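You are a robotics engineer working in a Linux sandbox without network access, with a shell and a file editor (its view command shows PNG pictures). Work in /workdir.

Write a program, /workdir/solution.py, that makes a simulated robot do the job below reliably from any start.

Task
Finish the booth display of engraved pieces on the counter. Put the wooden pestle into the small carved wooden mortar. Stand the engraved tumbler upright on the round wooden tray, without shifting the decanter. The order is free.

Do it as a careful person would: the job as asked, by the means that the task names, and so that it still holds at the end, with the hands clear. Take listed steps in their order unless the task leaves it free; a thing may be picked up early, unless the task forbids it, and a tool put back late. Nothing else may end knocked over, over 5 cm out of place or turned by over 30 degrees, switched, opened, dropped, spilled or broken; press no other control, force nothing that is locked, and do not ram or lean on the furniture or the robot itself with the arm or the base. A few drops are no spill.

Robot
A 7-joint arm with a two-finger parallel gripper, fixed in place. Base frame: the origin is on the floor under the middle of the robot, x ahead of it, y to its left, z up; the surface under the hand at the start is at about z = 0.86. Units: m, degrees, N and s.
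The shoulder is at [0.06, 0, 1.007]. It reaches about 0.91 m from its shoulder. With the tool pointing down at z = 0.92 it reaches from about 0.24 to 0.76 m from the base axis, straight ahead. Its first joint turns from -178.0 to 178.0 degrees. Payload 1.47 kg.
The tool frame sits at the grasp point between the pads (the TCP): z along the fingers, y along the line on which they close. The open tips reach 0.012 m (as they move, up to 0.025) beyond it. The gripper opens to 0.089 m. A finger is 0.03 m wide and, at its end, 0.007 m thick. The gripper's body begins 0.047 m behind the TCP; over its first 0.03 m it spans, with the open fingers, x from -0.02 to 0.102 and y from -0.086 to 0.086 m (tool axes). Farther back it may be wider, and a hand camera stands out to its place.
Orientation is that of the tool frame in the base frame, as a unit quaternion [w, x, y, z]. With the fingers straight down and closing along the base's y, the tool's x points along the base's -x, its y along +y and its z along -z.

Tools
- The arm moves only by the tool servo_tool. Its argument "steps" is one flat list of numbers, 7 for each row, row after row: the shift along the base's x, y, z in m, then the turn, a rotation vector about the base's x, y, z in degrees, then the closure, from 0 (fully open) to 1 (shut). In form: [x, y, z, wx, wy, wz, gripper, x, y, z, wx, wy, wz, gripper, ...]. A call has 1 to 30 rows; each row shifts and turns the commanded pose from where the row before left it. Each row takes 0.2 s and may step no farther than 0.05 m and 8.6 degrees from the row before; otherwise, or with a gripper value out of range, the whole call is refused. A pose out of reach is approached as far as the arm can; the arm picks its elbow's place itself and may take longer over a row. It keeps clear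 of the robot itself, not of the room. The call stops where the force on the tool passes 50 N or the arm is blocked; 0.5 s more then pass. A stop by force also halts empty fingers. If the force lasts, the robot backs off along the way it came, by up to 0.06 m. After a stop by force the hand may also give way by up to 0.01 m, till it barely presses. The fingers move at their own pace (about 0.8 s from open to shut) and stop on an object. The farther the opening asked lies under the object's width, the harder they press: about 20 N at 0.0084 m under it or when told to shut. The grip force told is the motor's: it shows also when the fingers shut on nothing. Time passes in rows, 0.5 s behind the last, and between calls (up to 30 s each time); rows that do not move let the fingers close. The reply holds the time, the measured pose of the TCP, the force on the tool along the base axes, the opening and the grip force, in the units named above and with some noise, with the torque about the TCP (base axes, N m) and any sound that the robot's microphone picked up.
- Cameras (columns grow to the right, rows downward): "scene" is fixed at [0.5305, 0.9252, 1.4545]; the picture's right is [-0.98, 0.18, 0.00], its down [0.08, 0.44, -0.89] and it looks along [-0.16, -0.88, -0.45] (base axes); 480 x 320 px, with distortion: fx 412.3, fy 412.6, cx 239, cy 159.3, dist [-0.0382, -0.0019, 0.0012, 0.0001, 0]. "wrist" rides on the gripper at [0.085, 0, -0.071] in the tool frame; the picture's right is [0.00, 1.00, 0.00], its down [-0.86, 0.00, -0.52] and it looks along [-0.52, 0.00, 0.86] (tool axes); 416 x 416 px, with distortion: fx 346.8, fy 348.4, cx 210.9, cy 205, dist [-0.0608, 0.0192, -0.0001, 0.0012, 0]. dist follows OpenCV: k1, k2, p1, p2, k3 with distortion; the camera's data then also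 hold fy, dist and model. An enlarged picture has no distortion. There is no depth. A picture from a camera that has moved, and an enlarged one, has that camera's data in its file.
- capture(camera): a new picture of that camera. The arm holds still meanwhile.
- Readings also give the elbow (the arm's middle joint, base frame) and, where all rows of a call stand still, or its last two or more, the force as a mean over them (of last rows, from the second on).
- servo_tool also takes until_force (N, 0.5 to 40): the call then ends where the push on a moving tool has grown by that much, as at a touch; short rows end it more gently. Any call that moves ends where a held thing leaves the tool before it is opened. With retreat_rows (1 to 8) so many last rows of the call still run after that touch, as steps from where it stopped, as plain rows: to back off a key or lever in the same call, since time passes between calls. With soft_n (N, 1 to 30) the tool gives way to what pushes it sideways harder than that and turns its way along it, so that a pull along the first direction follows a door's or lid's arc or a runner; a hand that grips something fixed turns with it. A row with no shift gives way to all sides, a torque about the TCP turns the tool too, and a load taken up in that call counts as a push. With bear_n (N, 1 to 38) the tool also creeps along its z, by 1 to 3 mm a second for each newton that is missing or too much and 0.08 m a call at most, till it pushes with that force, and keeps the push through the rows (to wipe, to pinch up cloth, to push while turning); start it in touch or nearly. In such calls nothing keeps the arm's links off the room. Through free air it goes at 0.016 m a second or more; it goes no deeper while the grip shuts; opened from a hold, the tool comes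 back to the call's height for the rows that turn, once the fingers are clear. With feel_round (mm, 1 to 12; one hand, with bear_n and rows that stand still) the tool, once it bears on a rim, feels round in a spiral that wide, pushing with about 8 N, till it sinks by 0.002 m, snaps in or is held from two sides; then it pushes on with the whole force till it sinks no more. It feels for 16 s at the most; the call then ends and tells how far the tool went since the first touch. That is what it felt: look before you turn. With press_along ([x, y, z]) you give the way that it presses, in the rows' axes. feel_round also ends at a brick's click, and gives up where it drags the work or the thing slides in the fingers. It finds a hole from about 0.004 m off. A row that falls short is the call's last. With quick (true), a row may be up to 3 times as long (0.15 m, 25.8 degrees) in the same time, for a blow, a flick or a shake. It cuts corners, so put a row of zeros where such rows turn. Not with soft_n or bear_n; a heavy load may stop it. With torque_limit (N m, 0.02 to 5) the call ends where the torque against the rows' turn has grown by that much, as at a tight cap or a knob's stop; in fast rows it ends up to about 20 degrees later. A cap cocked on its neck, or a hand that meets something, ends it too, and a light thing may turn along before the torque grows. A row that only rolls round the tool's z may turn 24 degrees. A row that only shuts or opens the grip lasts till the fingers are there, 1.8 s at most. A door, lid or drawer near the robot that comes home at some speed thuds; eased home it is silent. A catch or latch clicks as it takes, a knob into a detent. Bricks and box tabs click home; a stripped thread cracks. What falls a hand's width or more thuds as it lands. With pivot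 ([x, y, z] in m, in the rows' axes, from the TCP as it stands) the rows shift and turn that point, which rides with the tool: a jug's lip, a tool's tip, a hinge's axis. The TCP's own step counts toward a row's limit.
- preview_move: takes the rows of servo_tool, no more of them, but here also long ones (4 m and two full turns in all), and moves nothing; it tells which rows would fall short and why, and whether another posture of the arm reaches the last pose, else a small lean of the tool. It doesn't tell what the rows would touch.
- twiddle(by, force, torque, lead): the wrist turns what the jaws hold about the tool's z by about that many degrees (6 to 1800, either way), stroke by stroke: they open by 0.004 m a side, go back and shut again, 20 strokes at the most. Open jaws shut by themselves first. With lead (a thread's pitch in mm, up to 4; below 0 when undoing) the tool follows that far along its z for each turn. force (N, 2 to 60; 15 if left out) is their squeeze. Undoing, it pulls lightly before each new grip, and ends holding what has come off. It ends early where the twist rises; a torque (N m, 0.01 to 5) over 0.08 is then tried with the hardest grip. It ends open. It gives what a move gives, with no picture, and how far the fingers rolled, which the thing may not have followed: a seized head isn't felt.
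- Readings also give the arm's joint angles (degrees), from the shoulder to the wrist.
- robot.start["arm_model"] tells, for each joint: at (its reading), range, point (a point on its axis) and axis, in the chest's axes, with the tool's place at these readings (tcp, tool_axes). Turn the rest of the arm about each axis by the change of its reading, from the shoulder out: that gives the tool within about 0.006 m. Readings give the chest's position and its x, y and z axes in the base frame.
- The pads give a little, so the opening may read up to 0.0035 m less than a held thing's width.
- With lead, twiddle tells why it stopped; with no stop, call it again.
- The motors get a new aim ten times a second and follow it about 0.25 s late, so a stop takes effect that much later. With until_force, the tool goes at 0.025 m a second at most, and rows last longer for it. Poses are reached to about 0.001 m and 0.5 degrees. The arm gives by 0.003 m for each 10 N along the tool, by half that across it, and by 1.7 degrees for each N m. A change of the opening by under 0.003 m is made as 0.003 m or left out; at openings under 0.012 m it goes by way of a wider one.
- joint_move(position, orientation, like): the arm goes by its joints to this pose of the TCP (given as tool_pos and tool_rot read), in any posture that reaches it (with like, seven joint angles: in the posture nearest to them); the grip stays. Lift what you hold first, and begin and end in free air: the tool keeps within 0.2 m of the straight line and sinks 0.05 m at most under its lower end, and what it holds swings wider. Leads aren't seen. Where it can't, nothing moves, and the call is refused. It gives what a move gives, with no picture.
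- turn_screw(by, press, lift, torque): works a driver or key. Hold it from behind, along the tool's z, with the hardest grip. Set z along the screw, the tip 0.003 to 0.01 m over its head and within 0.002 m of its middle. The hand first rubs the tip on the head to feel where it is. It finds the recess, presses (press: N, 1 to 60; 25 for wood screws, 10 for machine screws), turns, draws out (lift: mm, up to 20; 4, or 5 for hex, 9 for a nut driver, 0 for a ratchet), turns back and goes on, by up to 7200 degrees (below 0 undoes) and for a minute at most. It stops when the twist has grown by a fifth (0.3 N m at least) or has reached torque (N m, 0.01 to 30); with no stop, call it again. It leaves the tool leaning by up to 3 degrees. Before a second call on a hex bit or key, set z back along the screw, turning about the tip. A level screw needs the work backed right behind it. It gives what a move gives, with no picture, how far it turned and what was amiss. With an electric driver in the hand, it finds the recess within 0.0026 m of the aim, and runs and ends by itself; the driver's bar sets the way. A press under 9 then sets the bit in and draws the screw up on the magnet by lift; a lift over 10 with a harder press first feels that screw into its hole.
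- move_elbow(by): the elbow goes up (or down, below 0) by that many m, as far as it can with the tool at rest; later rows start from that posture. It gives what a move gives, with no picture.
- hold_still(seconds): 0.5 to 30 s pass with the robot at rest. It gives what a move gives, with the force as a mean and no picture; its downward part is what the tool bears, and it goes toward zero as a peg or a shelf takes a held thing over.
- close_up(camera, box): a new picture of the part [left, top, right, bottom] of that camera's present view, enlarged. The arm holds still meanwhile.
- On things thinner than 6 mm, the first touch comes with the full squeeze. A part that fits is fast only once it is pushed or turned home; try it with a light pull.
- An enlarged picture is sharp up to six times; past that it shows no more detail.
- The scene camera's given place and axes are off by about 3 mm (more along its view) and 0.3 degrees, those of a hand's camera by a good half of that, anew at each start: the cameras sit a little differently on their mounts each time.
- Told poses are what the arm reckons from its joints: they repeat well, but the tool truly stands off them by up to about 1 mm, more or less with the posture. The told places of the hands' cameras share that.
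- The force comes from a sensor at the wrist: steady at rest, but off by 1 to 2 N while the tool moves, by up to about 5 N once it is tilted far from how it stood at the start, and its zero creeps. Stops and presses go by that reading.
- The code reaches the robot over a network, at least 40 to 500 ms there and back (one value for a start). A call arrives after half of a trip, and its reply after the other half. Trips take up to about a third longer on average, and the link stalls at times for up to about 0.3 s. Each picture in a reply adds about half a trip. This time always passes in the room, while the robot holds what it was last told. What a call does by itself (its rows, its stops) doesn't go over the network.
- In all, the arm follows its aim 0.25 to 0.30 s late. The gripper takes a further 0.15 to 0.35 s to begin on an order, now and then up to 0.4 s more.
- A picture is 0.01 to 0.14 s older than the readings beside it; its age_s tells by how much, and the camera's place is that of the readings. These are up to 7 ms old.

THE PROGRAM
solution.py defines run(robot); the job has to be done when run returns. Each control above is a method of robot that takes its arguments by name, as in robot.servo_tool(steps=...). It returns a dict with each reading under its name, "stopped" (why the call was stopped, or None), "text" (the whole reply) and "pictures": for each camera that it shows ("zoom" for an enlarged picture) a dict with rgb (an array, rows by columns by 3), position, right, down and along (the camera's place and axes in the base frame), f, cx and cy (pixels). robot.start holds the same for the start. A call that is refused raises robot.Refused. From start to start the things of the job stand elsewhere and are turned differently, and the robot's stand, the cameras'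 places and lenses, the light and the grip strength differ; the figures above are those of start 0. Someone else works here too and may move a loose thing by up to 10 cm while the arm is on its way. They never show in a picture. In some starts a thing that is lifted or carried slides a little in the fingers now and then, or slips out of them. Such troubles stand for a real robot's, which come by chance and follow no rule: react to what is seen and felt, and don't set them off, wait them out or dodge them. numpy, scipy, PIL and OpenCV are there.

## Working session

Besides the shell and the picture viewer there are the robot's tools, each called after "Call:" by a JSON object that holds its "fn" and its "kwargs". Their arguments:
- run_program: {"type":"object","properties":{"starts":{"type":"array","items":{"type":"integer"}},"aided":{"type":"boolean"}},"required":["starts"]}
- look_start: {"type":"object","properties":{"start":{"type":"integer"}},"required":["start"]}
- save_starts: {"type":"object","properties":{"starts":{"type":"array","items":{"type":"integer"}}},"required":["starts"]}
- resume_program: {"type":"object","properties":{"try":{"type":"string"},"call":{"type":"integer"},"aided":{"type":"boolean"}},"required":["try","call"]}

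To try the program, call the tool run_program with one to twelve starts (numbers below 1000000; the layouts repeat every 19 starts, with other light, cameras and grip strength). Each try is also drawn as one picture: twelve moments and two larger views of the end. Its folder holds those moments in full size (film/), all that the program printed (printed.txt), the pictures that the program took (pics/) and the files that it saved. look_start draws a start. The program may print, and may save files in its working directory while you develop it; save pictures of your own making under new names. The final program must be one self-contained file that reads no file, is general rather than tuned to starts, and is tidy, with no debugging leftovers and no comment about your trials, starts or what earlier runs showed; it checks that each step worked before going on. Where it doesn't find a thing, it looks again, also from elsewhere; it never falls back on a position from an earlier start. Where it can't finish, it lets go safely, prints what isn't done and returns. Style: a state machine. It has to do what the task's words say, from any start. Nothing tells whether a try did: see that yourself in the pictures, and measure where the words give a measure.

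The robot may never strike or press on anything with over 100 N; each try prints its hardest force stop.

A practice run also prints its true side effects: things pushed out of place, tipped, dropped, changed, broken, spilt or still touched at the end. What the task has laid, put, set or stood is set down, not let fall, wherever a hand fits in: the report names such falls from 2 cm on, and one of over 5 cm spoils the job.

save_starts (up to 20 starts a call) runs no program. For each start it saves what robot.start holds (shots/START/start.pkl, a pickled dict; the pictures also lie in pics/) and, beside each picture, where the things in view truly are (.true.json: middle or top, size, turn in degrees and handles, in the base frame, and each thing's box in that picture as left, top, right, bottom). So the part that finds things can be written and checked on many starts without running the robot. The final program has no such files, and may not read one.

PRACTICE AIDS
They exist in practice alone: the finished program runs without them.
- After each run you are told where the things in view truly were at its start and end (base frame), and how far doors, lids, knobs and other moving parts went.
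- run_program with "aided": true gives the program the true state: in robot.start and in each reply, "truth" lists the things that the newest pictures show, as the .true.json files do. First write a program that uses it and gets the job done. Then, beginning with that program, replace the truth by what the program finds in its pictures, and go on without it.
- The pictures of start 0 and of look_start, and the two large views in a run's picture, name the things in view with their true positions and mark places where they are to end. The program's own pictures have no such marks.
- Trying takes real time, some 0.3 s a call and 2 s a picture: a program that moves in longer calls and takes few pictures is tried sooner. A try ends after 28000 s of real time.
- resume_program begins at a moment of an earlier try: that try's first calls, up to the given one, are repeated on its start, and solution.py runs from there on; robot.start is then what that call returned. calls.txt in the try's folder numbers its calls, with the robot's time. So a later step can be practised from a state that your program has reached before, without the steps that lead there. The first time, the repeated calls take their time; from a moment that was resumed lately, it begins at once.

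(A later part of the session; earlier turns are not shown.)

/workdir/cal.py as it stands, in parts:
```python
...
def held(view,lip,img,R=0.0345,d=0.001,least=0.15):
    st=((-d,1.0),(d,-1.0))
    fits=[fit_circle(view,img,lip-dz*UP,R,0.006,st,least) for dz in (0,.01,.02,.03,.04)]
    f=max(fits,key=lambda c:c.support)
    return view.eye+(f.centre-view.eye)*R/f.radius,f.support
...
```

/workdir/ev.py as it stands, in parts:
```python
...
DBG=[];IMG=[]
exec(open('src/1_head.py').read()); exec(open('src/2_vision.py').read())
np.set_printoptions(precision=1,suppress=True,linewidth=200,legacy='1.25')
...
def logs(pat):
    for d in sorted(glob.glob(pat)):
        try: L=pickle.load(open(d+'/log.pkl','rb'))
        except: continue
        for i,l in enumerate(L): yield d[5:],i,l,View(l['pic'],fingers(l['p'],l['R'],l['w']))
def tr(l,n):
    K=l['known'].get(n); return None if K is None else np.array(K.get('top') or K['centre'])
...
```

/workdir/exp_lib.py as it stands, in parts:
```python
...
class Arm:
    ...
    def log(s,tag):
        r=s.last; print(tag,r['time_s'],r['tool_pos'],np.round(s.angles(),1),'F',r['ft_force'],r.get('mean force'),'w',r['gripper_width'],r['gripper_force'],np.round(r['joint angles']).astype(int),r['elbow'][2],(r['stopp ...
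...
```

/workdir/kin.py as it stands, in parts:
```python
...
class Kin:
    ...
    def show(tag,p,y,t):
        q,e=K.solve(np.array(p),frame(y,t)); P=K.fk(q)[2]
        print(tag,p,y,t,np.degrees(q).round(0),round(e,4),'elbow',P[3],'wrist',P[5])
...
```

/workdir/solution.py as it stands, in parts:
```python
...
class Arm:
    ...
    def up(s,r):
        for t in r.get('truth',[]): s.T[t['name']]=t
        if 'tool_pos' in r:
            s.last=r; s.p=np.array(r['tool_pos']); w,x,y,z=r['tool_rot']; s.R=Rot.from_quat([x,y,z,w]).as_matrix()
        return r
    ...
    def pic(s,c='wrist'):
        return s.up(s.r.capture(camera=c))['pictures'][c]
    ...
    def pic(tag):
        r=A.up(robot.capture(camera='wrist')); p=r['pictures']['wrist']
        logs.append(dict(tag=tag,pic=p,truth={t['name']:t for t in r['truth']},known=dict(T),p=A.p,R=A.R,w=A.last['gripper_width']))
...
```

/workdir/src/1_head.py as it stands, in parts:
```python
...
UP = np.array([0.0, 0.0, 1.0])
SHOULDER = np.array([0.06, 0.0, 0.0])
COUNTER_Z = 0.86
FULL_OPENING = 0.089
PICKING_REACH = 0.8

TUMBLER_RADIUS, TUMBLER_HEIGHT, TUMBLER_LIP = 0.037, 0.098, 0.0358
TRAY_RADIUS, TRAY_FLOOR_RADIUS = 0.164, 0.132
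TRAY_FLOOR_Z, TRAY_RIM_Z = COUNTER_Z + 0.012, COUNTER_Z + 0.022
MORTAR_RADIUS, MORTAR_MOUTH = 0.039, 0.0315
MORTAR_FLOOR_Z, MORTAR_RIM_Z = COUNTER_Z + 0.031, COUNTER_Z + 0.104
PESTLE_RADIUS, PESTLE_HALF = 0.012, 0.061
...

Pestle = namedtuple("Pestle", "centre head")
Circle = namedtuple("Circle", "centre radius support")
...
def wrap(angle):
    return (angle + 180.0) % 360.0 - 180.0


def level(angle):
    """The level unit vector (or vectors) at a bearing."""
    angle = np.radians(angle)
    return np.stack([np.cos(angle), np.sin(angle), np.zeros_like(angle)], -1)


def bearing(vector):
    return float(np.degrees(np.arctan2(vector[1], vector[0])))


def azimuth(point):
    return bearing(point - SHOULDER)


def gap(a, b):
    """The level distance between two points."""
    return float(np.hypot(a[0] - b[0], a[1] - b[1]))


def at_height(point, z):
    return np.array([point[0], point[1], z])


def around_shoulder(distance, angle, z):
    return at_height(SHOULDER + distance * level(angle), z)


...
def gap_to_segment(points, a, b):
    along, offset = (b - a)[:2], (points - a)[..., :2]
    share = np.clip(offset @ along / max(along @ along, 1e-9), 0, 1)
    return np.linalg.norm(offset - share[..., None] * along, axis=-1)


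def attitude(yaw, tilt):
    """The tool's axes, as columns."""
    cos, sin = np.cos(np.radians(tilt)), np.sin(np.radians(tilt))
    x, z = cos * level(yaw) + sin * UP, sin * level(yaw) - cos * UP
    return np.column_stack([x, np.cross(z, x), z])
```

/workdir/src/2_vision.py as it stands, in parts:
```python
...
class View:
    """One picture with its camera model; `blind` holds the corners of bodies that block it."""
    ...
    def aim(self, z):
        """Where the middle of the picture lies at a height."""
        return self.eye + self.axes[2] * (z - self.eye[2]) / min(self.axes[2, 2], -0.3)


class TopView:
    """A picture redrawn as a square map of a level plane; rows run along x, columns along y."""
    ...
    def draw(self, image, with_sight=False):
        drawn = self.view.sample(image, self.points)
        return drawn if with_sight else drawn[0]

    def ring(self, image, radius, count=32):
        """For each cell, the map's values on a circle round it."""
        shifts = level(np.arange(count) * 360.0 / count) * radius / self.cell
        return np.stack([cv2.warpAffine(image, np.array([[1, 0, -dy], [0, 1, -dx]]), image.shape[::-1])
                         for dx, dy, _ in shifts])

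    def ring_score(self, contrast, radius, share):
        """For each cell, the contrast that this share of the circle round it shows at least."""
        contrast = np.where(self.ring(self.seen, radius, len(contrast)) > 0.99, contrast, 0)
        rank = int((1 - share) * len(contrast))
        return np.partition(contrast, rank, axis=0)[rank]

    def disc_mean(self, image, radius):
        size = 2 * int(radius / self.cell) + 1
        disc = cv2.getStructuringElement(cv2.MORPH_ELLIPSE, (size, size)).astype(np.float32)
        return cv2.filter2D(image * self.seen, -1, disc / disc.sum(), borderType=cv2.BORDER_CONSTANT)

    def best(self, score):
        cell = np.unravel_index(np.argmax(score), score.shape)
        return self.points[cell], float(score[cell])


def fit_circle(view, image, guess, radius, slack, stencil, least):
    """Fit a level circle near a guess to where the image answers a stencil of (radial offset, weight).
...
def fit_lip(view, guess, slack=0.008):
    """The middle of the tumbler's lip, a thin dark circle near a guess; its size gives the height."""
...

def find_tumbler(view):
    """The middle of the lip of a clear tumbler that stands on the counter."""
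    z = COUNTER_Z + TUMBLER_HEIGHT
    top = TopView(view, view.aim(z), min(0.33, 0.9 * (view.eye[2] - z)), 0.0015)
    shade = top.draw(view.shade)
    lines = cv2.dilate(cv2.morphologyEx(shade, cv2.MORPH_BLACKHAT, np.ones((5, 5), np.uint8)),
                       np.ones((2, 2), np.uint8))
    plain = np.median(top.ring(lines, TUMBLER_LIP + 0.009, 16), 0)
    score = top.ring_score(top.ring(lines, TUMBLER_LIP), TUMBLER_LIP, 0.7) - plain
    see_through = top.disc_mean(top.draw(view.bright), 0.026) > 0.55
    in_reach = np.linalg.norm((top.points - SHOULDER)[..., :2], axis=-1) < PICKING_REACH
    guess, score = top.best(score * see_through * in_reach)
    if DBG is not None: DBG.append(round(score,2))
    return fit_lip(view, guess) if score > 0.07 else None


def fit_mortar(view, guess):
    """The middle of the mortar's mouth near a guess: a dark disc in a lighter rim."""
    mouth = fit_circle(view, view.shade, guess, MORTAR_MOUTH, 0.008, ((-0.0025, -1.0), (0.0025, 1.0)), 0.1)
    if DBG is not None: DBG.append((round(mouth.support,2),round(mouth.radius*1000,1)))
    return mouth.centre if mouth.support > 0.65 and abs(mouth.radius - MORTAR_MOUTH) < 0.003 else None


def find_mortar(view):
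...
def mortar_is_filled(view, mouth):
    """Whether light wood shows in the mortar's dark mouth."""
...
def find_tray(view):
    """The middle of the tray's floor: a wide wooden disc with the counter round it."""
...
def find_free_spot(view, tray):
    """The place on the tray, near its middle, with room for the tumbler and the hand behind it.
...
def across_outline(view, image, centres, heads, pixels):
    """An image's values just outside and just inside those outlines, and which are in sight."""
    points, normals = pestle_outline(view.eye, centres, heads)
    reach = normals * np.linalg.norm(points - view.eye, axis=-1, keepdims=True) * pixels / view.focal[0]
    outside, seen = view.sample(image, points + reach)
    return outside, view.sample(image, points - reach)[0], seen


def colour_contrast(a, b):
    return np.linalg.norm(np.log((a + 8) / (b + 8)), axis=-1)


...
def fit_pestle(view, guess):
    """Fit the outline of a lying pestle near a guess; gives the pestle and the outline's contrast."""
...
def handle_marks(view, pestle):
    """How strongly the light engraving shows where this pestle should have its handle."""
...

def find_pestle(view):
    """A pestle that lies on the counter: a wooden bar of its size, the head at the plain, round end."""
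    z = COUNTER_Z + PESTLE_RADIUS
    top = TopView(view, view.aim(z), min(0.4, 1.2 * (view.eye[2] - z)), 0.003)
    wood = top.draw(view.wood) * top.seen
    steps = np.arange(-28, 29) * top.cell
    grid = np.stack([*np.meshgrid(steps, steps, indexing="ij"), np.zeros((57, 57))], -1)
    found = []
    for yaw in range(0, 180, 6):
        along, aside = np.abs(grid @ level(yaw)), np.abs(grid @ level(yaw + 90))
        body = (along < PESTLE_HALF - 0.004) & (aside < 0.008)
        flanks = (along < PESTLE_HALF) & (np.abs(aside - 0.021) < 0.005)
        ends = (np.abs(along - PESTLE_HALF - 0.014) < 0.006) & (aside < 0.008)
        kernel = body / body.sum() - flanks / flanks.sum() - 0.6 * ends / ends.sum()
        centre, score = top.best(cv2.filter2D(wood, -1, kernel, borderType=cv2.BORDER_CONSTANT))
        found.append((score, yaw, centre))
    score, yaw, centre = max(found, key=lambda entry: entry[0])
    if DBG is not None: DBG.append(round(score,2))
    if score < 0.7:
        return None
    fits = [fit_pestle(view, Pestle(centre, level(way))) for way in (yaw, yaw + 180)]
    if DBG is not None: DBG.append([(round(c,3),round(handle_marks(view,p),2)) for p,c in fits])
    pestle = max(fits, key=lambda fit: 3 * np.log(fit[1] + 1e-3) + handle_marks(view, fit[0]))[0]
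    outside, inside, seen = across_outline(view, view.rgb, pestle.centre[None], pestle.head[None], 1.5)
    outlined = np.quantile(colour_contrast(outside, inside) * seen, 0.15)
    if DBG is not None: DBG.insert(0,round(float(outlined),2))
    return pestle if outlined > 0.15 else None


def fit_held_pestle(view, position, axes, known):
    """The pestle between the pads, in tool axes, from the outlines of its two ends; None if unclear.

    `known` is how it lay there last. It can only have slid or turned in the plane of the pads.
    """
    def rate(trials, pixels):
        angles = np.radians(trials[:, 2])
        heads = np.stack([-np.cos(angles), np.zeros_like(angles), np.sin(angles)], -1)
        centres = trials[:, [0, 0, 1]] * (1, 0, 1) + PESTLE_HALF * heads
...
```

```bash
cd /workdir && python3 - <<'E'
s=open('src/2_vision.py').read()
old=s[s.index('def find_tumbler(view):'):s.index('def fit_mortar(')]
new='''def fit_held_lip(view, guess):
    """The middle of the lip between the fingers, where a guess has it or up to 0.04 m lower."""
    fits = [fit_circle(view, view.yellow, guess - sunk * UP, TUMBLER_MOUTH, 0.006, ((-0.001, 1.0), (0.001, -1.0)), 0.15)
            for sunk in (0.0, 0.01, 0.02, 0.03, 0.04)]
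    lip = max(fits, key=lambda fit: fit.support)
    if DBG is not None: DBG.append([round(f.support,2) for f in fits])
    if lip.support < 0.7:
        return None
    return view.eye + (lip.centre - view.eye) * TUMBLER_MOUTH / lip.radius


def find_tumbler(view, near=SHOULDER, within=PICKING_REACH):
    """The middle of the lip of a clear tumbler that stands within some distance of a place."""
    z = COUNTER_Z + TUMBLER_HEIGHT
    top = TopView(view, view.aim(z), min(0.33, 0.9 * (view.eye[2] - z)), 0.0015)
    shade = top.draw(view.shade)
    lines = cv2.dilate(cv2.morphologyEx(shade, cv2.MORPH_BLACKHAT, np.ones((5, 5), np.uint8)),
                       np.ones((2, 2), np.uint8))
    plain = np.median(top.ring(lines, TUMBLER_LIP + 0.009, 16), 0)
    score = top.ring_score(top.ring(lines, TUMBLER_LIP), TUMBLER_LIP, 0.7) - plain
    see_through = top.disc_mean(top.draw(view.bright), 0.026) > 0.55
    close = np.linalg.norm((top.points - near)[..., :2], axis=-1) < within
    guess, score = top.best(score * see_through * close)
    if DBG is not None: DBG.append(round(score,2))
    return fit_lip(view, guess) if score > 0.1 else None


'''
s=s.replace(old,new)
old=s[s.index('    if score < 0.7:\n        return None\n    fits = [fit_pestle'):s.index('def fit_held_pestle(')]
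new='''    if score < 0.85:
        return None
    fits = [fit_pestle(view, Pestle(centre, level(way))) for way in (yaw, yaw + 180)]
    if DBG is not None: DBG.append([(round(c,3),round(handle_marks(view,p),2)) for p,c in fits])
    pestle = max(fits, key=lambda fit: 3 * np.log(fit[1] + 1e-3) + handle_marks(view, fit[0]))[0]
    return pestle if is_outlined(view, pestle) else None


def refit_pestle(view, known):
    """The lying pestle, if it is still about where it was known to be."""
    pestle = fit_pestle(view, known)[0]
    return pestle if is_outlined(view, pestle) else None


'''
s=s.replace(old,new)
s=s.replace('''def find_pestle(view):''','''def is_outlined(view, pestle):
    """Whether nearly all of this pestle's outline shows in the picture."""
    outside, inside, seen = across_outline(view, view.rgb, pestle.centre[None], pestle.head[None], 1.5)
    if DBG is not None: DBG.insert(0,round(float(np.quantile(colour_contrast(outside, inside) * seen, 0.15)),2))
    return np.quantile(colour_contrast(outside, inside) * seen, 0.15) > 0.28


def find_pestle(view):''')
open('src/2_vision.py','w').write(s)
h=open('src/1_head.py').read()
h=h.replace('PICKING_REACH = 0.8','PICKING_REACH = 0.66')
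h=h.replace('TUMBLER_RADIUS, TUMBLER_HEIGHT, TUMBLER_LIP = 0.037, 0.098, 0.0358','TUMBLER_RADIUS, TUMBLER_HEIGHT = 0.037, 0.098\nTUMBLER_LIP, TUMBLER_MOUTH = 0.0358, 0.0345')
h=h.replace('Pestle = namedtuple','Pose = namedtuple("Pose", "position yaw tilt")\nPestle = namedtuple')
open('src/1_head.py','w').write(h)
E
cat > ev2.py <<'E'
exec(open('ev.py').read().split("if __name__")[0])
for d,i,l,V in logs('runs/00[67]*'):
    tag=l['tag']; DBG.clear()
    if tag in('tum_at','tum_held','tum_set'):
        T=tr(l,'engraved tumbler')+0.049*UP
        r=fit_held_lip(View(l['pic']),l['p']+0.024*UP)
        print(d[4:],tag,None if r is None else ((r-T)*1000,(r-l['p'])*1000),DBG)
E
python3 ev2.py | head -50
```

```text
start16 tum_at (array([-0.1, -1.1, -2.7]), array([ 0.3, -0.9, 20.7])) [[0.88, 0.95, 0.67, 0.53, 0.34]]
start16 tum_held (array([ 0.9, -1.3, -2.1]), array([ 0.4, -1. , 21.1])) [[0.98, 0.97, 0.66, 0.53, 0.38]]
start16 tum_held (array([ 0.2, -0.7, -2.5]), array([ 0.3, -0.5, 20.8])) [[0.91, 0.92, 0.66, 0.51, 0.34]]
start16 tum_held (array([ 0. , -2.4, -2.5]), array([-0.3, -1.7, 20.5])) [[0.95, 0.93, 0.66, 0.57, 0.53]]
start16 tum_held (array([-0.5, -1.4, -2.8]), array([-0.1, -1.7, 19.6])) [[1.0, 0.98, 0.62, 0.46, 0.4]]
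start16 tum_set (array([-0.1, -1.6, -3.1]), array([-0.2, -1.3, 20.1])) [[1.0, 0.98, 0.57, 0.48, 0.34]]
start7 tum_at (array([ 0.6,  1.6, -5.3]), array([ 0.4,  1. , 18.9])) [[1.0, 1.0, 0.92, 0.47, 0.29]]
start7 tum_held (array([ 0.1,  2.1, -5. ]), array([ 0.3,  1.3, 18.9])) [[1.0, 1.0, 0.92, 0.51, 0.27]]
start7 tum_held (array([ 0. ,  0.9, -5.3]), array([ 0.1,  0.9, 18.7])) [[1.0, 1.0, 0.87, 0.55, 0.52]]
start7 tum_held (array([ 0.6,  0.4, -5. ]), array([ 0.4,  1.1, 18.5])) [[1.0, 1.0, 0.9, 0.44, 0.36]]
start7 tum_held (array([ 0.3,  1.6, -5.2]), array([ 0.1,  1.2, 18.7])) [[1.0, 1.0, 0.94, 0.63, 0.36]]
start7 tum_set (array([ 1.3,  0.6, -5.2]), array([ 0.8,  1.2, 18.6])) [[1.0, 1.0, 0.92, 0.47, 0.31]]
start1 tum_at (array([ 1.5, -0.7,  1.1]), array([ 3.1, -1.2, 26.1])) [[0.98, 0.93, 0.54, 0.57, 0.32]]
start1 tum_held (array([ 1.2, -0.9,  0.6]), array([ 0.8, -1.5, 24.6])) [[0.98, 0.98, 0.55, 0.34, 0.34]]
start1 tum_held (array([ 0.7, -0.8,  1.4]), array([ 0.9, -1.3, 25.3])) [[1.0, 0.98, 0.57, 0.37, 0.36]]
start1 tum_held (array([ 0.2, -2.1,  1.3]), array([-0.7, -2.4, 23.8])) [[1.0, 1.0, 0.73, 0.43, 0.36]]
start1 tum_held (array([ 0.1, -1.9,  0.8]), array([-1. , -2.3, 23.7])) [[1.0, 1.0, 0.73, 0.46, 0.0]]
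start1 tum_set (array([ 0.8, -1.7,  1.5]), array([-0.3, -2.2, 24.7])) [[1.0, 1.0, 0.73, 0.28, 0.28]]
start11 tum_at (array([-1.9,  1.2,  2.3]), array([-2.9,  0.9, 27. ])) [[0.98, 0.87, 0.52, 0.26, 0.26]]
start11 tum_held (array([-1.4,  2. ,  2.3]), array([-2.3,  2.2, 26.9])) [[0.98, 0.88, 0.49, 0.47, 0.31]]
start11 tum_held (array([-1. ,  1.6,  2.4]), array([-1.9,  2.2, 26.8])) [[0.98, 0.87, 0.53, 0.47, 0.32]]
start11 tum_held (array([2.4, 0.2, 2.3]), array([ 2.2,  1. , 26.5])) [[1.0, 0.83, 0.55, 0.56, 0.34]]
start11 tum_held (array([ 2.4, -0.1,  1.9]), array([ 2.2,  1.6, 26.6])) [[1.0, 0.62, 0.54, 0.39, 0.3]]
start11 tum_set (array([2.1, 0.3, 1.9]), array([ 1.8,  0.4, 26.6])) [[1.0, 0.67, 0.5, 0.36, 0.31]]
start13 tum_at (array([-0.2,  0.5, -1.5]), array([-0.4,  1. , 22.6])) [[0.97, 0.97, 0.58, 0.47, 0.27]]
start13 tum_held (array([ 0.6, -0.2, -1.2]), array([-0. ,  1.1, 22.3])) [[0.95, 0.97, 0.6, 0.47, 0.31]]
start13 tum_held (array([-0.4,  0.2, -1.1]), array([-0.1,  1.4, 22.2])) [[0.95, 0.97, 0.6, 0.43, 0.42]]
start13 tum_held (array([ 0. , -1.6, -1.2]), array([ 0.4, -0.5, 21.7])) [[1.0, 1.0, 0.79, 0.37, 0.35]]
start13 tum_held (array([-0.4, -1.2, -1.2]), array([ 0.5, -1.4, 22. ])) [[1.0, 1.0, 0.62, 0.48, 0.23]]
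start13 tum_set (array([-0.4, -2.3, -1.8]), array([ 0.4, -1.1, 21.6])) [[1.0, 1.0, 0.67, 0.47, 0.23]]
start2 tum_at (array([ 1. , -0.6, -3. ]), array([ 1. , -0.8, 21.6])) [[1.0, 1.0, 0.73, 0.61, 0.43]]
start2 tum_held (array([ 0.8, -0.2, -2.9]), array([ 0.8, -0. , 21.2])) [[1.0, 1.0, 0.7, 0.58, 0.43]]
start2 tum_held (array([ 1. , -0.2, -2.9]), array([ 0.9,  0.2, 21.2])) [[1.0, 1.0, 0.7, 0.56, 0.38]]
start2 tum_held (array([ 0.3, -0.4, -3.4]), array([-0. , -0.3, 21.5])) [[1.0, 1.0, 0.69, 0.52, 0.35]]
start2 tum_held (array([ 0.1, -0.5, -2.9]), array([-0.3, -0.5, 21.6])) [[0.93, 0.9, 0.68, 0.54, 0.29]]
start2 tum_set (array([ 0.4, -0.7, -3.3]), array([-0.1, -0.5, 21.1])) [[0.96, 0.9, 0.69, 0.51, 0.31]]
start4 tum_at (array([-2.7,  3. , -2.8]), array([-2.8,  2.4, 21.8])) [[1.0, 1.0, 0.69, 0.52, 0.31]]
start4 tum_held (array([-2.2,  3.3, -2.7]), array([-2.2,  2.7, 21.7])) [[1.0, 1.0, 0.61, 0.48, 0.32]]
start4 tum_held (array([-1.7,  2.8, -2.7]), array([-1.9,  2.1, 20.8])) [[1.0, 1.0, 0.62, 0.48, 0.34]]
start4 tum_held (array([-0.5,  2.6, -2.1]), array([-0.3,  2.5, 21. ])) [[1.0, 1.0, 0.78, 0.48, 0.3]]
start4 tum_held (array([-0.7,  3.4, -3.1]), array([-0.5,  2.6, 20.7])) [[1.0, 1.0, 0.84, 0.42, 0.43]]
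start4 tum_set (array([-0.4,  3.2, -2.2]), array([-0.4,  2.3, 21.4])) [[1.0, 1.0, 0.79, 0.6, 0.31]]
start6 tum_at (array([-1. , -0. ,  1.5]), array([-1.8, -0.1, 24.9])) [[0.96, 0.93, 0.55, 0.39, 0.39]]
start6 tum_held (array([-0.3,  0.3,  1.5]), array([-1. ,  0.1, 24.8])) [[1.0, 0.97, 0.56, 0.31, 0.32]]
start6 tum_held (array([-0.4, -0.1,  1.6]), array([-1. ,  0.5, 24.4])) [[0.98, 1.0, 0.53, 0.46, 0.38]]
start6 tum_held (array([-1.8, -0.8,  1.9]), array([-1.4, -0.1, 24.6])) [[1.0, 1.0, 0.54, 0.45, 0.38]]
start6 tum_held (array([-1. , -0.3,  1.2]), array([-1.5, -0.4, 24.1])) [[1.0, 1.0, 0.55, 0.46, 0.27]]
start6 tum_set (array([-0.5,  0.4,  1.3]), array([-1.1,  0.2, 24.5])) [[1.0, 1.0, 0.54, 0.32, 0.33]]
start8 tum_at (array([-0.9,  1.9,  0.9]), array([-1.2,  2. , 24.8])) [[0.95, 0.83, 0.62, 0.36, 0.27]]
start8 tum_held (array([-1.1,  1.8,  1.3]), array([-1.6,  1.8, 25.2])) [[0.96, 0.92, 0.57, 0.31, 0.32]]
```

```bash
cd /workdir && cat > src/3_arm.py <<'E'
# ---------------------------------------------------------------- the arm

class Stuck(Exception):
    """A step can't be done."""


def sweep(start, goal, step, turn):
    """The poses of a swing round the shoulder from one pose to another, in even steps."""
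    def polar(pose):
        return np.array([gap(pose.position, SHOULDER), azimuth(pose.position), pose.position[2], pose.yaw, pose.tilt])

    first, last = polar(start), polar(goal)
    out, swing, rise, spin, nod = last - first
    length = np.linalg.norm([out, np.radians(swing) * max(first[0], last[0]), rise])
    count = int(np.ceil(max(length / step, np.hypot(spin, nod) / turn, 1)))
    return [Pose(around_shoulder(*place[:3]), *place[3:]) for place in np.linspace(first, last, count + 1)[1:]]


class Arm:
    """The robot's arm, hand and wrist camera. Its yaw counts on past a half turn, as the wrist does."""

    CLEAR_Z, SWING_Z, SWING_REACH = COUNTER_Z + 0.18, COUNTER_Z + 0.28, 0.55

    def __init__(self, robot):
        self.robot, self.closure, self.yaw = robot, 0.0, 0.0
        self.note(robot.start)

    def note(self, reply):
        """Take over a reply's readings; tells whether the call ran to its end."""
        self.position = np.array(reply["tool_pos"], float)
        self.axes = Rotation.from_quat(np.roll(reply["tool_rot"], -1)).as_matrix()
        self.yaw += wrap(bearing(self.axes[:, 1]) + 90 - self.yaw)
        self.tilt = float(np.degrees(np.arctan2(self.axes[:, 2] @ level(self.yaw), -self.axes[2, 2])))
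        self.opening = reply["gripper_width"]
        return not reply["stopped"]

    @property
    def pose(self):
        return Pose(self.position, self.yaw, self.tilt)

    def rows(self, poses):
        steps, position, axes = [], self.position, self.axes
        for pose in poses:
            turned = attitude(pose.yaw, pose.tilt)
            spin = Rotation.from_matrix(turned @ axes.T).as_rotvec(degrees=True)
            steps += [*(pose.position - position), *spin, self.closure]
            position, axes = pose.position, turned
        return [float(value) for value in steps]

    def can_reach(self, *goals):
        """Whether the arm can swing through these poses, one after the other."""
        poses = [self.pose]
        for goal in goals:
            poses += sweep(poses[-1], goal, 0.15, 25.0)
        return not self.robot.preview_move(steps=self.rows(poses[1:])).get("would fall short")

    def move(self, goal, step=0.04, turn=7.0, touch=None):
        """Swing to a pose, ending early at a push of `touch` newtons; tells whether it got there."""
        poses = sweep(self.pose, goal, step, turn)
        guard = {} if touch is None else {"until_force": touch}
        for first in range(0, len(poses), 25):
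            if not self.note(self.robot.servo_tool(steps=self.rows(poses[first:first + 25]), **guard)):
                return False
        return np.linalg.norm(self.position - goal.position) < 0.006

    def shift(self, by, **how):
        return self.move(Pose(self.position + by, self.yaw, self.tilt), **how)

    def rise(self, z):
        return self.position[2] > z - 0.005 or self.shift((z - self.position[2]) * UP, step=0.02)

    def travel(self, goal):
        """Take the empty hand to a pose in free air, drawing it in from the tall things to swing."""
        self.rise(self.CLEAR_Z)
        if abs(azimuth(goal.position) - azimuth(self.position)) > 8:
            for position, yaw, tilt in (self.pose, goal):
                reach = min(gap(position, SHOULDER), self.SWING_REACH)
                inside = around_shoulder(reach, azimuth(position), max(position[2], self.SWING_Z))
                if np.linalg.norm(inside - position) > 0.01:
                    self.move(Pose(inside, yaw, tilt))
        return self.move(goal)

    def unwind(self, goal):
        """Go to a high pose near the robot in a plain posture, with the elbow up."""
        self.rise(self.CLEAR_Z)
        if gap(self.position, SHOULDER) > 0.48 or self.position[2] < self.SWING_Z:
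            self.travel(goal)
        orientation = np.roll(Rotation.from_matrix(attitude(goal.yaw, goal.tilt)).as_quat(), 1)
        try:
            reply = self.robot.joint_move(position=goal.position.tolist(), orientation=orientation.tolist(),
                                          like=[azimuth(goal.position), -31, 0, 107, 0, 85, 0])
        except self.robot.Refused:
            return self.move(goal)
        self.yaw = goal.yaw
        return self.note(reply)

    def grip(self, closure):
        self.closure = closure
        self.note(self.robot.servo_tool(steps=[0, 0, 0, 0, 0, 0, closure] * 3))

    def fingers(self):
        """The corners of boxes that hold the two fingers."""
        tip, boxes = 0.027 - 0.013 * (self.opening / FULL_OPENING) ** 2, []
        for side in (-1, 1):
            for back, front, thickness in ((-0.04, tip, 0.009), (-0.04, tip - 0.01, 0.018), (-0.045, tip - 0.04, 0.05)):
                corners = [(x, side * (self.opening / 2 + y), z)
                           for x in (-0.016, 0.016) for y in (-0.001, thickness) for z in (back, front)]
                boxes.append(self.position + np.array(corners) @ self.axes.T)
        return boxes

    def look(self, past_fingers=True):
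        picture = self.robot.capture(camera="wrist")["pictures"]["wrist"]
        return View(picture, self.fingers() if past_fingers else ())


def outward_pose(distance, angle, z, tilt):
    """A pose with the hand facing away from the shoulder."""
    return Pose(around_shoulder(distance, angle, z), angle, tilt)


def pose_before(point, distance, z, tilt):
    """An outward pose that stops some distance short of a point."""
    return outward_pose(max(gap(point, SHOULDER) - distance, 0.33), azimuth(point), z, tilt)


E
cat > src/4_job.py <<'E'
# ---------------------------------------------------------------- the state machines

class Errand:
    """A state machine. A state is a method that does one step, checks it and returns the next state."""

    MOST_VISITS = 10
    FINDERS = {"tumbler": find_tumbler, "tray": find_tray, "pestle": find_pestle, "mortar": find_mortar}
    # Rows of places to look from: distance from the shoulder, height, tilt and azimuths.
    LOOKOUTS = ((0.36, 1.26, 28, (-20, 15, 50, 85)), (0.52, 1.26, 50, (70, 35, 0)),
                (0.33, 1.22, 22, (-55, -25, 5, 35, 65, 95, 120)), (0.48, 1.22, 45, (100, 75, 50, 25, 0, -25, -50)))

    def __init__(self, arm, places):
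        self.arm, self.places = arm, places
        self.trouble = None

    def run(self, state):
        """Go through the states from this one on; `trouble` then tells what kept it from its end."""
        visits, self.trouble = Counter(), None
        try:
            while state is not None:
                visits[state.__name__] += 1
                if visits[state.__name__] > self.MOST_VISITS:
                    raise Stuck(f"the step '{state.__name__}' keeps failing")
                state = state()
        except (Stuck, self.arm.robot.Refused) as trouble:
            self.trouble = str(trouble)
            self.let_go()

    def let_go(self):
        raise NotImplementedError

    def search(self, *wanted):
        """Look over the counter until the wanted things are found, noting the others on the way."""
        lookouts = [outward_pose(distance, angle, z, tilt)
                    for distance, z, tilt, angles in self.LOOKOUTS for angle in angles]
        for number, lookout in enumerate(lookouts):
            if all(self.places.get(name) is not None for name in wanted):
                return
            if number == 0:
                self.arm.unwind(lookout)
            else:
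                self.arm.travel(lookout)
            view = self.arm.look()
            for name, find in self.FINDERS.items():
                if self.places.get(name) is None:
                    self.places[name] = find(view)
        for name in wanted:
            if self.places[name] is None:
                raise Stuck(f"the {name} wasn't found")


class TumblerErrand(Errand):
    """Take the tumbler from above, carry it low and stand it on the free part of the tray."""

    TASK = "standing the tumbler on the tray"
    TILT, GRIP_DEPTH, HOVER, STRIDE = 35.0, 0.024, 0.036, 0.05
    MOST_SLIDE = 0.010

    def __init__(self, arm, places):
        super().__init__(arm, places)
        self.spot = self.first_hold = None

    def pose_at(self, position):
        """The hand's pose for the tumbler; near the robot it comes from the side, to leave the wrist room."""
        aside = np.interp(gap(position, SHOULDER), (0.18, 0.25, 0.41, 0.55), (115, 80, 50, 0))
        return Pose(position, azimuth(position) + aside, self.TILT)

    def lip_over(self, point):
        """Where the lip is when the tumbler stands at a place."""
        on_tray = gap(point, self.places["tray"]) < TRAY_RADIUS
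        return at_height(point, (TRAY_FLOOR_Z if on_tray else COUNTER_Z) + TUMBLER_HEIGHT)

    def locate(self):
        """Look for the standing tumbler round its last place; tells whether it was seen."""
        view, guess = self.arm.look(), self.lip_over(self.places["tumbler"])
        for find in (lambda: fit_lip(view, guess), lambda: find_tumbler(view, guess, 0.15)):
            lip = find()
            if lip is not None and abs(lip[2] - self.lip_over(lip)[2]) < 0.02:
                self.places["tumbler"] = lip
                return True
        return False

    def is_placed(self):
        return gap(self.places["tumbler"], self.places["tray"]) < TRAY_FLOOR_RADIUS - TUMBLER_RADIUS - 0.01

    def holds(self):
        return self.arm.closure == 1 and abs(self.arm.opening - 2 * TUMBLER_RADIUS) < 0.008

    def lip_in_hand(self):
        """The middle of the lip between the fingers, in tool axes; None if it doesn't show."""
        lip = fit_held_lip(self.arm.look(past_fingers=False), self.arm.position + self.GRIP_DEPTH * UP)
        return None if lip is None else (lip - self.arm.position) @ self.arm.axes

    def carrying_height(self, start, end):
        """How high the tumbler's foot has to be between two places."""
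        things = [(self.places["tray"], TRAY_RADIUS, TRAY_RIM_Z)]
        if self.places.get("pestle") is not None:
            things.append((self.places["pestle"].centre, PESTLE_HALF, COUNTER_Z + 2 * PESTLE_RADIUS))
        if self.places.get("mortar") is not None:
            things.append((self.places["mortar"], MORTAR_RADIUS, MORTAR_RIM_Z))
        return max([COUNTER_Z + 0.018] + [top + 0.011 for centre, radius, top in things
                                          if gap_to_segment(centre, start, end) < radius + TUMBLER_RADIUS + 0.015])

    def begin(self):
        self.search("tray", "tumbler")
        return self.choose_spot

    def choose_spot(self):
        for distance, z, tilt in ((0.2, 1.2, 55), (0.24, 1.24, 52)):
            self.arm.travel(pose_before(self.places["tray"], distance, z, tilt))
            view = self.arm.look()
            tray = find_tray(view)
            if tray is not None:
                self.places["tray"], self.spot = tray, find_free_spot(view, tray)
                if self.spot is not None or self.is_placed():
                    return self.approach
        self.places["tray"] = None
        return self.begin

    def approach(self):
        for z in (COUNTER_Z + 0.26, COUNTER_Z + 0.34):
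            pose = self.pose_at(at_height(self.places["tumbler"], z))
            if gap(pose.position, SHOULDER) > 0.55:
                pose = pose_before(pose.position, 0.1, z, 50)
            self.arm.travel(pose)
            if self.locate():
                return None if self.is_placed() else self.hover
        self.places["tumbler"] = None
        return self.begin

    def hover(self):
        """Follow the tumbler, just over its lip, until it is seen twice at the same place."""
        for _ in range(8):
            lip = self.lip_over(self.places["tumbler"])
            if not self.arm.move(self.pose_at(lip + self.HOVER * UP), step=0.03) or not self.locate():
                break
            if gap(self.places["tumbler"], lip) < 0.0025:
                return self.grip
        return self.approach

    def grip(self):
        lip = self.lip_over(self.places["tumbler"])
        self.arm.move(self.pose_at(lip - self.GRIP_DEPTH * UP), step=0.005, touch=3)
        if self.arm.position[2] < lip[2] - self.GRIP_DEPTH + 0.006:
            seen = self.lip_in_hand()
            if seen is not None and np.hypot(*(self.arm.axes @ seen)[:2]) < 0.008:
                self.arm.grip(1)
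                self.first_hold = self.lip_in_hand()
                if self.holds() and self.first_hold is not None:
                    return self.carry
        return self.release

    def carry(self):
        """Carry it in short strides, and see after each how it sits between the fingers."""
        hang = self.arm.position[2] - self.lip_over(self.arm.position)[2] + TUMBLER_HEIGHT
        slide, stalls = np.zeros(3), 0
        while stalls < 3:
            foot = self.arm.position + (slide[2] - hang) * UP
            left, way = gap(foot, self.spot), level(bearing(self.spot - foot))
            if left < 0.004:
                break
            z = self.carrying_height(foot, foot + min(left, 2 * self.STRIDE) * way)
            stride = 0.0 if foot[2] < self.carrying_height(foot, foot) - 0.005 else min(left, self.STRIDE)
            start = self.arm.position
            self.arm.move(self.pose_at(start + stride * way + (z - foot[2]) * UP), step=0.005, turn=3.0, touch=3)
            stalls = stalls + 1 if np.linalg.norm(self.arm.position - start) < 0.004 else 0
            hold = self.lip_in_hand()
            if hold is None or not self.holds():
                break
            slide = self.arm.axes @ (hold - self.first_hold)
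            self.places["tumbler"] = self.arm.position
            from_tray = gap(self.arm.position, self.places["tray"])
            over_rim = TRAY_FLOOR_RADIUS - TUMBLER_RADIUS < from_tray < TRAY_RADIUS + TUMBLER_RADIUS
            if np.linalg.norm(slide) > self.MOST_SLIDE and not over_rim:
                break
        return self.set_down

    def set_down(self):
        """Lower it until the surface takes its weight."""
        self.places["tumbler"] = self.arm.position
        if self.holds():
            lowest = COUNTER_Z + TUMBLER_HEIGHT - self.GRIP_DEPTH - 0.008
            self.arm.shift((lowest - self.arm.position[2]) * UP, step=0.002, touch=3)
        return self.release

    def release(self):
        if self.holds():
            self.arm.grip(0)
        self.arm.rise(self.lip_over(self.arm.position)[2] + self.HOVER + 0.012)
        if self.arm.closure:
            self.arm.grip(0)
        return self.inspect

    def inspect(self):
        if not self.locate():
            return self.approach
        return None if self.is_placed() else self.hover

    def review(self):
        """Look once more, from afar, whether the tumbler stands on the tray."""
        return self.begin

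    def let_go(self):
        if self.holds():
            self.set_down()
        if self.arm.closure:
            self.release()
        self.arm.rise(self.arm.CLEAR_Z)


class PestleErrand(Errand):
    """Take the pestle by its handle, turn it head down and lower it into the mortar."""

    TASK = "putting the pestle into the mortar"
    HANDLE, GRIP_Z, NARROW = 0.044, COUNTER_Z + 0.030, 0.35
    OVER_RIM, LEAN = 0.016, 10.0

    def __init__(self, arm, places):
        super().__init__(arm, places)
        self.grasp = self.held = None

    def grasp_of(self, pestle, yaw, tilt):
        """The pose that takes a lying pestle by its handle, turned as near to a yaw as can be."""
        position = at_height(pestle.centre - self.HANDLE * pestle.head, self.GRIP_Z)
        return Pose(position, yaw + wrap(bearing(-pestle.head) - yaw), tilt)

    def over_grasp(self, height):
        return self.grasp._replace(position=self.grasp.position + height * UP)

    def holds(self):
        return self.arm.closure == 1 and abs(self.arm.opening - 0.022) < 0.006

    def tip(self, axes):
        """The way from the TCP to the held pestle's head."""
        return axes @ (self.held.centre + PESTLE_HALF * self.held.head)

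    def slant(self):
        """The angle by which the held pestle's head points along the fingers."""
        return float(np.degrees(np.arctan2(self.held.head[2], -self.held.head[0])))

    def see_hold(self):
        """Measure how the pestle sits in the hand, until two measures agree; tells whether they did."""
        for _ in range(3):
            seen = fit_held_pestle(self.arm.look(), self.arm.position, self.arm.axes, self.held)
            if seen is not None:
                tip, self.held = self.tip(self.arm.axes), seen
                if np.linalg.norm(self.tip(self.arm.axes) - tip) < 0.006:
                    return True
        return False

    def locate_mortar(self, view):
        mouth = fit_mortar(view, self.places["mortar"])
        if mouth is None:
            mouth = find_mortar(view)
        if mouth is not None:
            self.places["mortar"] = mouth
        return mouth is not None

    def begin(self):
        self.search("mortar")
        return self.inspect

    def inspect(self):
        """Look into the mortar, which ends the errand if the pestle is there."""
        for distance, z, tilt in ((0.17, 1.15, 55), (0.2, 1.22, 50)):
            self.arm.travel(pose_before(self.places["mortar"], distance, z, tilt))
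            view = self.arm.look()
            if self.locate_mortar(view):
                return None if mortar_is_filled(view, self.places["mortar"]) else self.approach
        self.places["mortar"] = None
        return self.begin

    def approach(self):
        self.search("pestle")
        last = self.places["pestle"].centre
        self.arm.unwind(outward_pose(0.38, azimuth(last), 1.2, 20))
        for z in (1.15, 1.24):
            far_out = max(gap(last, SHOULDER) - 0.5, 0.0)
            self.arm.travel(pose_before(last, 0.8 * far_out, z, 20 + 100 * far_out))
            self.places["pestle"] = find_pestle(self.arm.look())
            if self.places["pestle"] is not None:
                return self.choose_grasp
        return self.approach

    def choose_grasp(self):
        """The fingers slant toward the head, so that the hand needn't lie level to turn the pestle upright."""
        pestle = self.places["pestle"]
        for tilt in (-25, -18, -10):
            for side in (0, 30, -30):
                self.grasp = self.grasp_of(pestle, azimuth(pestle.centre) + side, tilt)
                if self.arm.can_reach(self.over_grasp(0.14), self.grasp):
                    self.arm.closure = self.NARROW
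                    self.arm.move(self.over_grasp(0.14))
                    return self.hover
        raise Stuck("the pestle lies out of reach")

    def hover(self):
        """Come down over the handle, and follow it until it is seen twice at the same place."""
        for count in range(8):
            view, last = self.arm.look(), self.grasp
            pestle = refit_pestle(view, self.places["pestle"]) or find_pestle(view)
            if pestle is None or pestle.head @ self.places["pestle"].head < 0.5:
                break
            self.places["pestle"], self.grasp = pestle, self.grasp_of(pestle, last.yaw, last.tilt)
            if count > 0 and gap(self.grasp.position, last.position) < 0.003 and abs(self.grasp.yaw - last.yaw) < 3:
                return self.grip
            if not self.arm.move(self.over_grasp(0.05), step=0.01, touch=5):
                break
        return self.approach

    def grip(self):
        if self.arm.move(self.grasp, step=0.005, touch=4):
            self.arm.grip(1)
            if self.holds():
                pestle = self.places["pestle"]
                self.held = Pestle((pestle.centre - self.arm.position) @ self.arm.axes, pestle.head @ self.arm.axes)
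                return self.carry
            self.arm.grip(self.NARROW)
        return self.approach

    def carry(self):
        """Lift it a little, and turn the hand outward on the way toward the mortar."""
        before_mortar = outward_pose(min(0.45, gap(self.places["mortar"], SHOULDER) - 0.15),
                                     azimuth(self.places["mortar"]), self.GRIP_Z + 0.06, -5)
        for goal in (self.over_grasp(0.03), before_mortar):
            self.arm.move(goal, step=0.02, turn=6.0)
            if not self.holds():
                return self.recover
        return self.face_mortar

    def face_mortar(self):
        """From just before the mortar, see where its mouth is and where the pestle's head is."""
        for _ in range(6):
            last = self.places["mortar"]
            self.arm.move(pose_before(last, 0.13, MORTAR_RIM_Z + 0.121, 42), step=0.025, turn=5.0)
            if not self.holds():
                return self.recover
            if not self.see_hold() or not self.locate_mortar(self.arm.look()):
                break
            if gap(self.places["mortar"], last) < 0.004:
                return self.insert if self.slant() > 5 else self.lay_back
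        return self.lay_back

    def insert(self):
        """Bring the head over the mouth, the handle leaning away from what stands behind, and lower it."""
        mouth = self.places["mortar"]
        yaw, tilt = azimuth(mouth), 90 + self.LEAN - self.slant()
        outward = level(yaw)
        over = mouth + self.OVER_RIM * UP - 0.005 * outward - self.tip(attitude(yaw, tilt))
        depth = MORTAR_RIM_Z + self.OVER_RIM - MORTAR_FLOOR_Z + 0.012
        if (self.arm.move(Pose(over - 0.06 * outward, yaw, tilt), step=0.025, turn=5.0) and self.holds()
                and self.arm.move(Pose(over, yaw, tilt), step=0.005, touch=4) and self.holds()):
            touched = not self.arm.shift(0.007 * outward - depth * UP, step=0.004, touch=2.5)
            head_z = (self.arm.position + self.tip(self.arm.axes))[2]
            if touched and self.holds() and head_z < MORTAR_FLOOR_Z + 0.023:
                return self.release
        self.arm.rise(over[2])
        self.arm.shift(-0.06 * outward, step=0.02)
        return self.face_mortar if self.holds() else self.recover

    def release(self):
        self.arm.grip(0.5)
        self.arm.shift(0.03 * UP - 0.08 * level(self.arm.yaw), step=0.015)
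        self.arm.closure = 0
        return self.inspect

    def lay_back(self):
        """Lay the pestle down where it was taken."""
        self.arm.move(self.over_grasp(0.08), step=0.025, turn=5.0)
        self.arm.shift(-0.085 * UP, step=0.004, touch=2.5)
        self.arm.grip(self.NARROW)
        self.arm.rise(self.arm.CLEAR_Z)
        return self.inspect

    def recover(self):
        """The pestle has left the hand; it is looked for below."""
        self.places["pestle"] = Pestle(at_height(self.arm.position, COUNTER_Z), level(self.arm.yaw))
        self.arm.rise(self.arm.CLEAR_Z)
        self.arm.grip(0)
        return self.inspect

    def let_go(self):
        if self.holds():
            self.lay_back()
        self.arm.rise(self.arm.CLEAR_Z)
        self.arm.grip(0)


def run(robot):
    arm, places = Arm(robot), {}
    errands = [TumblerErrand(arm, places), PestleErrand(arm, places)]
    # The second round looks whether both things are still in place, and mends what isn't.
    for _ in range(2):
        for errand in errands:
            errand.run(errand.begin)
    arm.travel(outward_pose(0.42, azimuth(arm.position), 1.2, 40))
    for errand in errands:
        print(f"Not done: {errand.TASK} ({errand.trouble})." if errand.trouble else f"Done: {errand.TASK}.")
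E
cat > src/dev.py <<'E'


# ---- development logging
import sys, pickle, functools
DBG = []; IMG = []
_run = run
def run(robot):
    out = open('out.txt', 'w', buffering=1); logs = []; cur = ['']; states = []
    np.set_printoptions(precision=4, suppress=True, linewidth=200, legacy='1.25')
    T = {}
    def P(*a):
        print(*a, file=out)
    note = Arm.note
    def note2(self, r):
        ok = note(self, r); self.last = r
        for t in r.get('truth', []): T[t['name']] = t
        if DBG: P('      dbg', DBG); DBG.clear()
        P('   ', r['time_s'], r['tool_pos'], '%.0f %.0f' % (self.yaw, self.tilt), 'F', r['ft_force'], 'w', r['gripper_width'], r['gripper_force'],
          np.round(r['joint angles']).astype(int), (r['stopped'] or '')[:90])
        return ok
    Arm.note = note2
    look = Arm.look
    class R:
        def __getattr__(s, n): return getattr(robot, n)
        def capture(s, **k):
            r = robot.capture(**k); s.pic = r; return r
        def preview_move(s, **k):
            r = robot.preview_move(**k); P('    preview', r['text'][:200]); return r
    rr = R()
    def look2(self, *a, **k):
        v = look(self, *a, **k)
        if DBG: P('      dbg', DBG); DBG.clear()
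        tr = {t['name']: t for t in rr.pic.get('truth', [])}; T.update(tr)
        logs.append(dict(tag=cur[0], pic=rr.pic['pictures']['wrist'], truth=tr, known=dict(T), p=self.position, R=self.axes, w=self.opening))
        P('    look', len(logs) - 1, *[(n.split()[1], t['centre'], t.get('yaw'), t.get('tilt')) for n, t in tr.items() if n in ('engraved tumbler', 'wooden pestle', 'wooden mortar')])
        return v
    Arm.look = look2
    def wrapstate(cls, n):
        f = getattr(cls, n)
        @functools.wraps(f)
        def g(self, *a):
            cur[0] = cls.__name__[0] + '.' + n; P(cur[0]); states.append(cur[0]); r = f(self, *a)
            if DBG: P('      dbg', DBG); DBG.clear()
            P('   ->', {k: (v if not isinstance(v, Pestle) else (v.centre, round(bearing(v.head)))) for k, v in self.places.items()}, getattr(self, 'held', None) or '')
            return r
        setattr(cls, n, g)
    for cls in (TumblerErrand, PestleErrand):
        for n in 'begin choose_spot approach hover grip carry set_down release inspect choose_grasp face_mortar insert lay_back recover let_go right review turn_round'.split():
            if n in cls.__dict__: wrapstate(cls, n)
    try:
        _run(rr)
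    finally:
        pickle.dump(logs, open('log.pkl', 'wb'))
        P('STATES', ' '.join(states))
E
cat > build.sh <<'E'
#!/bin/bash
# ./build.sh [dev]
cd /workdir
if [ "$1" = dev ]; then cat src/1_head.py <(echo) src/2_vision.py <(echo) src/3_arm.py src/4_job.py src/dev.py > solution.py
else cat src/1_head.py <(echo) src/2_vision.py <(echo) src/3_arm.py src/4_job.py | grep -v 'DBG' > solution.py; fi
python3 -m py_compile solution.py
E
chmod +x build.sh && ./build.sh dev
```

```text
(no output)
```

Call:
{"fn": "run_program", "kwargs": {"starts": [0,8,3]}}

```text
start 0: the program ran to its end; ended at 167 s after 107 calls; force stops 0; side effects: none; picture: runs/008_start0/film.png
truly, at the start (base frame, m): wooden pestle middle [0.289, 0.27, 0.872], turned -90.0 degrees; wooden mortar middle [0.673, 0.22, 0.912], turned -41.0 degrees; engraved tumbler middle [0.317, 0.1, 0.909], turned 73.0 degrees; wooden tray top [0.745, -0.097, 0.872], turned -90.0 degrees; slate coaster middle [0.518, 0.01, 0.862], turned -92.0 degrees; star stencil middle [0.535, 0.18, 0.86], turned -87.0 degrees; wooden coaster middle [0.52, -0.13, 0.862], turned -87.0 degrees; heart stencil middle [0.53, 0.315, 0.86], turned -94.0 degrees
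truly, at the end (base frame, m): wooden pestle middle [0.659, 0.216, 0.953], turned 123.0 degrees; wooden mortar middle [0.673, 0.22, 0.912], turned -41.0 degrees; engraved tumbler middle [0.693, -0.091, 0.921], turned -34.0 degrees; wooden tray top [0.745, -0.097, 0.872], turned -90.0 degrees; star stencil middle [0.535, 0.18, 0.86], turned -87.0 degrees; slate coaster middle [0.518, 0.01, 0.862], turned -92.0 degrees; heart stencil middle [0.53, 0.315, 0.86], turned -94.0 degrees; wooden coaster middle [0.52, -0.13, 0.862], turned -87.0 degrees; air plant middle [0.691, 0.449, 1.011], turned -90.0 degrees
truly, parts that move: red turn button turns from 0 (shut) to 90 (open) degrees: -0 at the start, -0 to -0 on the way, -0 at the end; second string lowest planter turns from 0 (shut) to 12 (open) degrees: 0 at the start, 0 to 0 on the way, 0 at the end; second string lower planter turns from 0 (shut) to 12 (open) degrees: 0 at the start, 0 to 0 on the way, 0 at the end; top left drawer unit drawer slides from 0 (shut) to 475 (open) mm: 0 at the start, 0 to 0 on the way, 0 at the end; left counter cupboard door turns from 0 (shut) to 108 (open) degrees: 0 at the start, 0 to 0 on the way, 0 at the end; first string lower planter turns from 0 (shut) to 12 (open) degrees: 0 at the start, 0 to 0 on the way, 0 at the end
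Done: standing the tumbler on the tray.
Done: putting the pestle into the mortar.

start 8: the program ran to its end; ended at 271 s after 181 calls; force stops 0; side effects: none; picture: runs/008_start8/film.png
truly, at the start (base frame, m): wooden pestle middle [0.049, 0.431, 0.872], turned -45.0 degrees; wooden mortar middle [0.262, 0.719, 0.912], turned 148.0 degrees; engraved tumbler middle [0.288, 0.292, 0.909], turned 12.0 degrees; wooden tray top [0.631, 0.494, 0.872], turned -45.0 degrees; slate coaster middle [0.394, 0.409, 0.862], turned -47.0 degrees; wooden coaster middle [0.495, 0.311, 0.862], turned -42.0 degrees
truly, at the end (base frame, m): wooden pestle middle [0.256, 0.706, 0.953], turned 160.0 degrees; wooden mortar middle [0.262, 0.719, 0.912], turned 148.0 degrees; engraved tumbler middle [0.588, 0.473, 0.921], turned -60.0 degrees; wooden tray top [0.631, 0.494, 0.872], turned -45.0 degrees; star stencil middle [0.286, 0.541, 0.86], turned -42.0 degrees; slate coaster middle [0.394, 0.409, 0.862], turned -47.0 degrees; heart stencil middle [0.187, 0.633, 0.86], turned -49.0 degrees
truly, parts that move: red turn button turns from 0 (shut) to 90 (open) degrees: -0 at the start, -0 to -0 on the way, -0 at the end; first string upper planter turns from 0 (shut) to 12 (open) degrees: -0 at the start, -0 to -0 on the way, -0 at the end; first string lowest planter turns from 0 (shut) to 12 (open) degrees: 0 at the start, 0 to 0 on the way, 0 at the end; first string lower planter turns from 0 (shut) to 12 (open) degrees: 0 at the start, 0 to 0 on the way, 0 at the end; second string lower planter turns from 0 (shut) to 12 (open) degrees: 0 at the start, 0 to 0 on the way, 0 at the end; top left drawer unit drawer slides from 0 (shut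) to 475 (open) mm: 0 at the start, 0 to 0 on the way, 0 at the end; left counter cupboard door turns from 0 (shut) to 108 (open) degrees: 0 at the start, 0 to 0 on the way, 0 at the end
Done: standing the tumbler on the tray.
Done: putting the pestle into the mortar.

start 3: the program ran to its end; ended at 462 s after 266 calls; force stops 0; side effects: none; picture: runs/008_start3/film.png
truly, at the start (base frame, m): wooden pestle middle [0.389, 0.22, 0.872], turned -90.0 degrees; wooden mortar middle [0.81, 0.278, 0.912], turned -90.0 degrees; engraved tumbler middle [0.403, -0.104, 0.909], turned 19.0 degrees; wooden tray top [0.845, -0.147, 0.872], turned -90.0 degrees; slate coaster middle [0.618, -0.04, 0.862], turned -92.0 degrees
truly, at the end (base frame, m): wooden pestle middle [0.821, 0.268, 0.953], turned 75.0 degrees; wooden mortar middle [0.81, 0.278, 0.912], turned -90.0 degrees; engraved tumbler middle [0.791, -0.14, 0.921], turned -35.0 degrees; wooden tray top [0.845, -0.147, 0.872], turned -90.0 degrees; glass tile middle [0.625, -0.325, 0.862], turned -92.0 degrees
truly, parts that move: first string upper planter turns from 0 (shut) to 12 (open) degrees: -0 at the start, -0 to -0 on the way, -0 at the end; red turn button turns from 0 (shut) to 90 (open) degrees: -0 at the start, -0 to -0 on the way, -0 at the end; first string lowest planter turns from 0 (shut) to 12 (open) degrees: 0 at the start, 0 to 0 on the way, 0 at the end; first string lower planter turns from 0 (shut) to 12 (open) degrees: 0 at the start, 0 to 0 on the way, 0 at the end; second string lower planter turns from 0 (shut) to 12 (open) degrees: 0 at the start, 0 to 0 on the way, 0 at the end; top left drawer unit drawer slides from 0 (shut) to 475 (open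) mm: 0 at the start, 0 to 0 on the way, 0 at the end; left counter cupboard door turns from 0 (shut) to 108 (open) degrees: 0 at the start, 0 to 0 on the way, 0 at the end
Done: standing the tumbler on the tray.
Not done: putting the pestle into the mortar (the pestle wasn't found).
```

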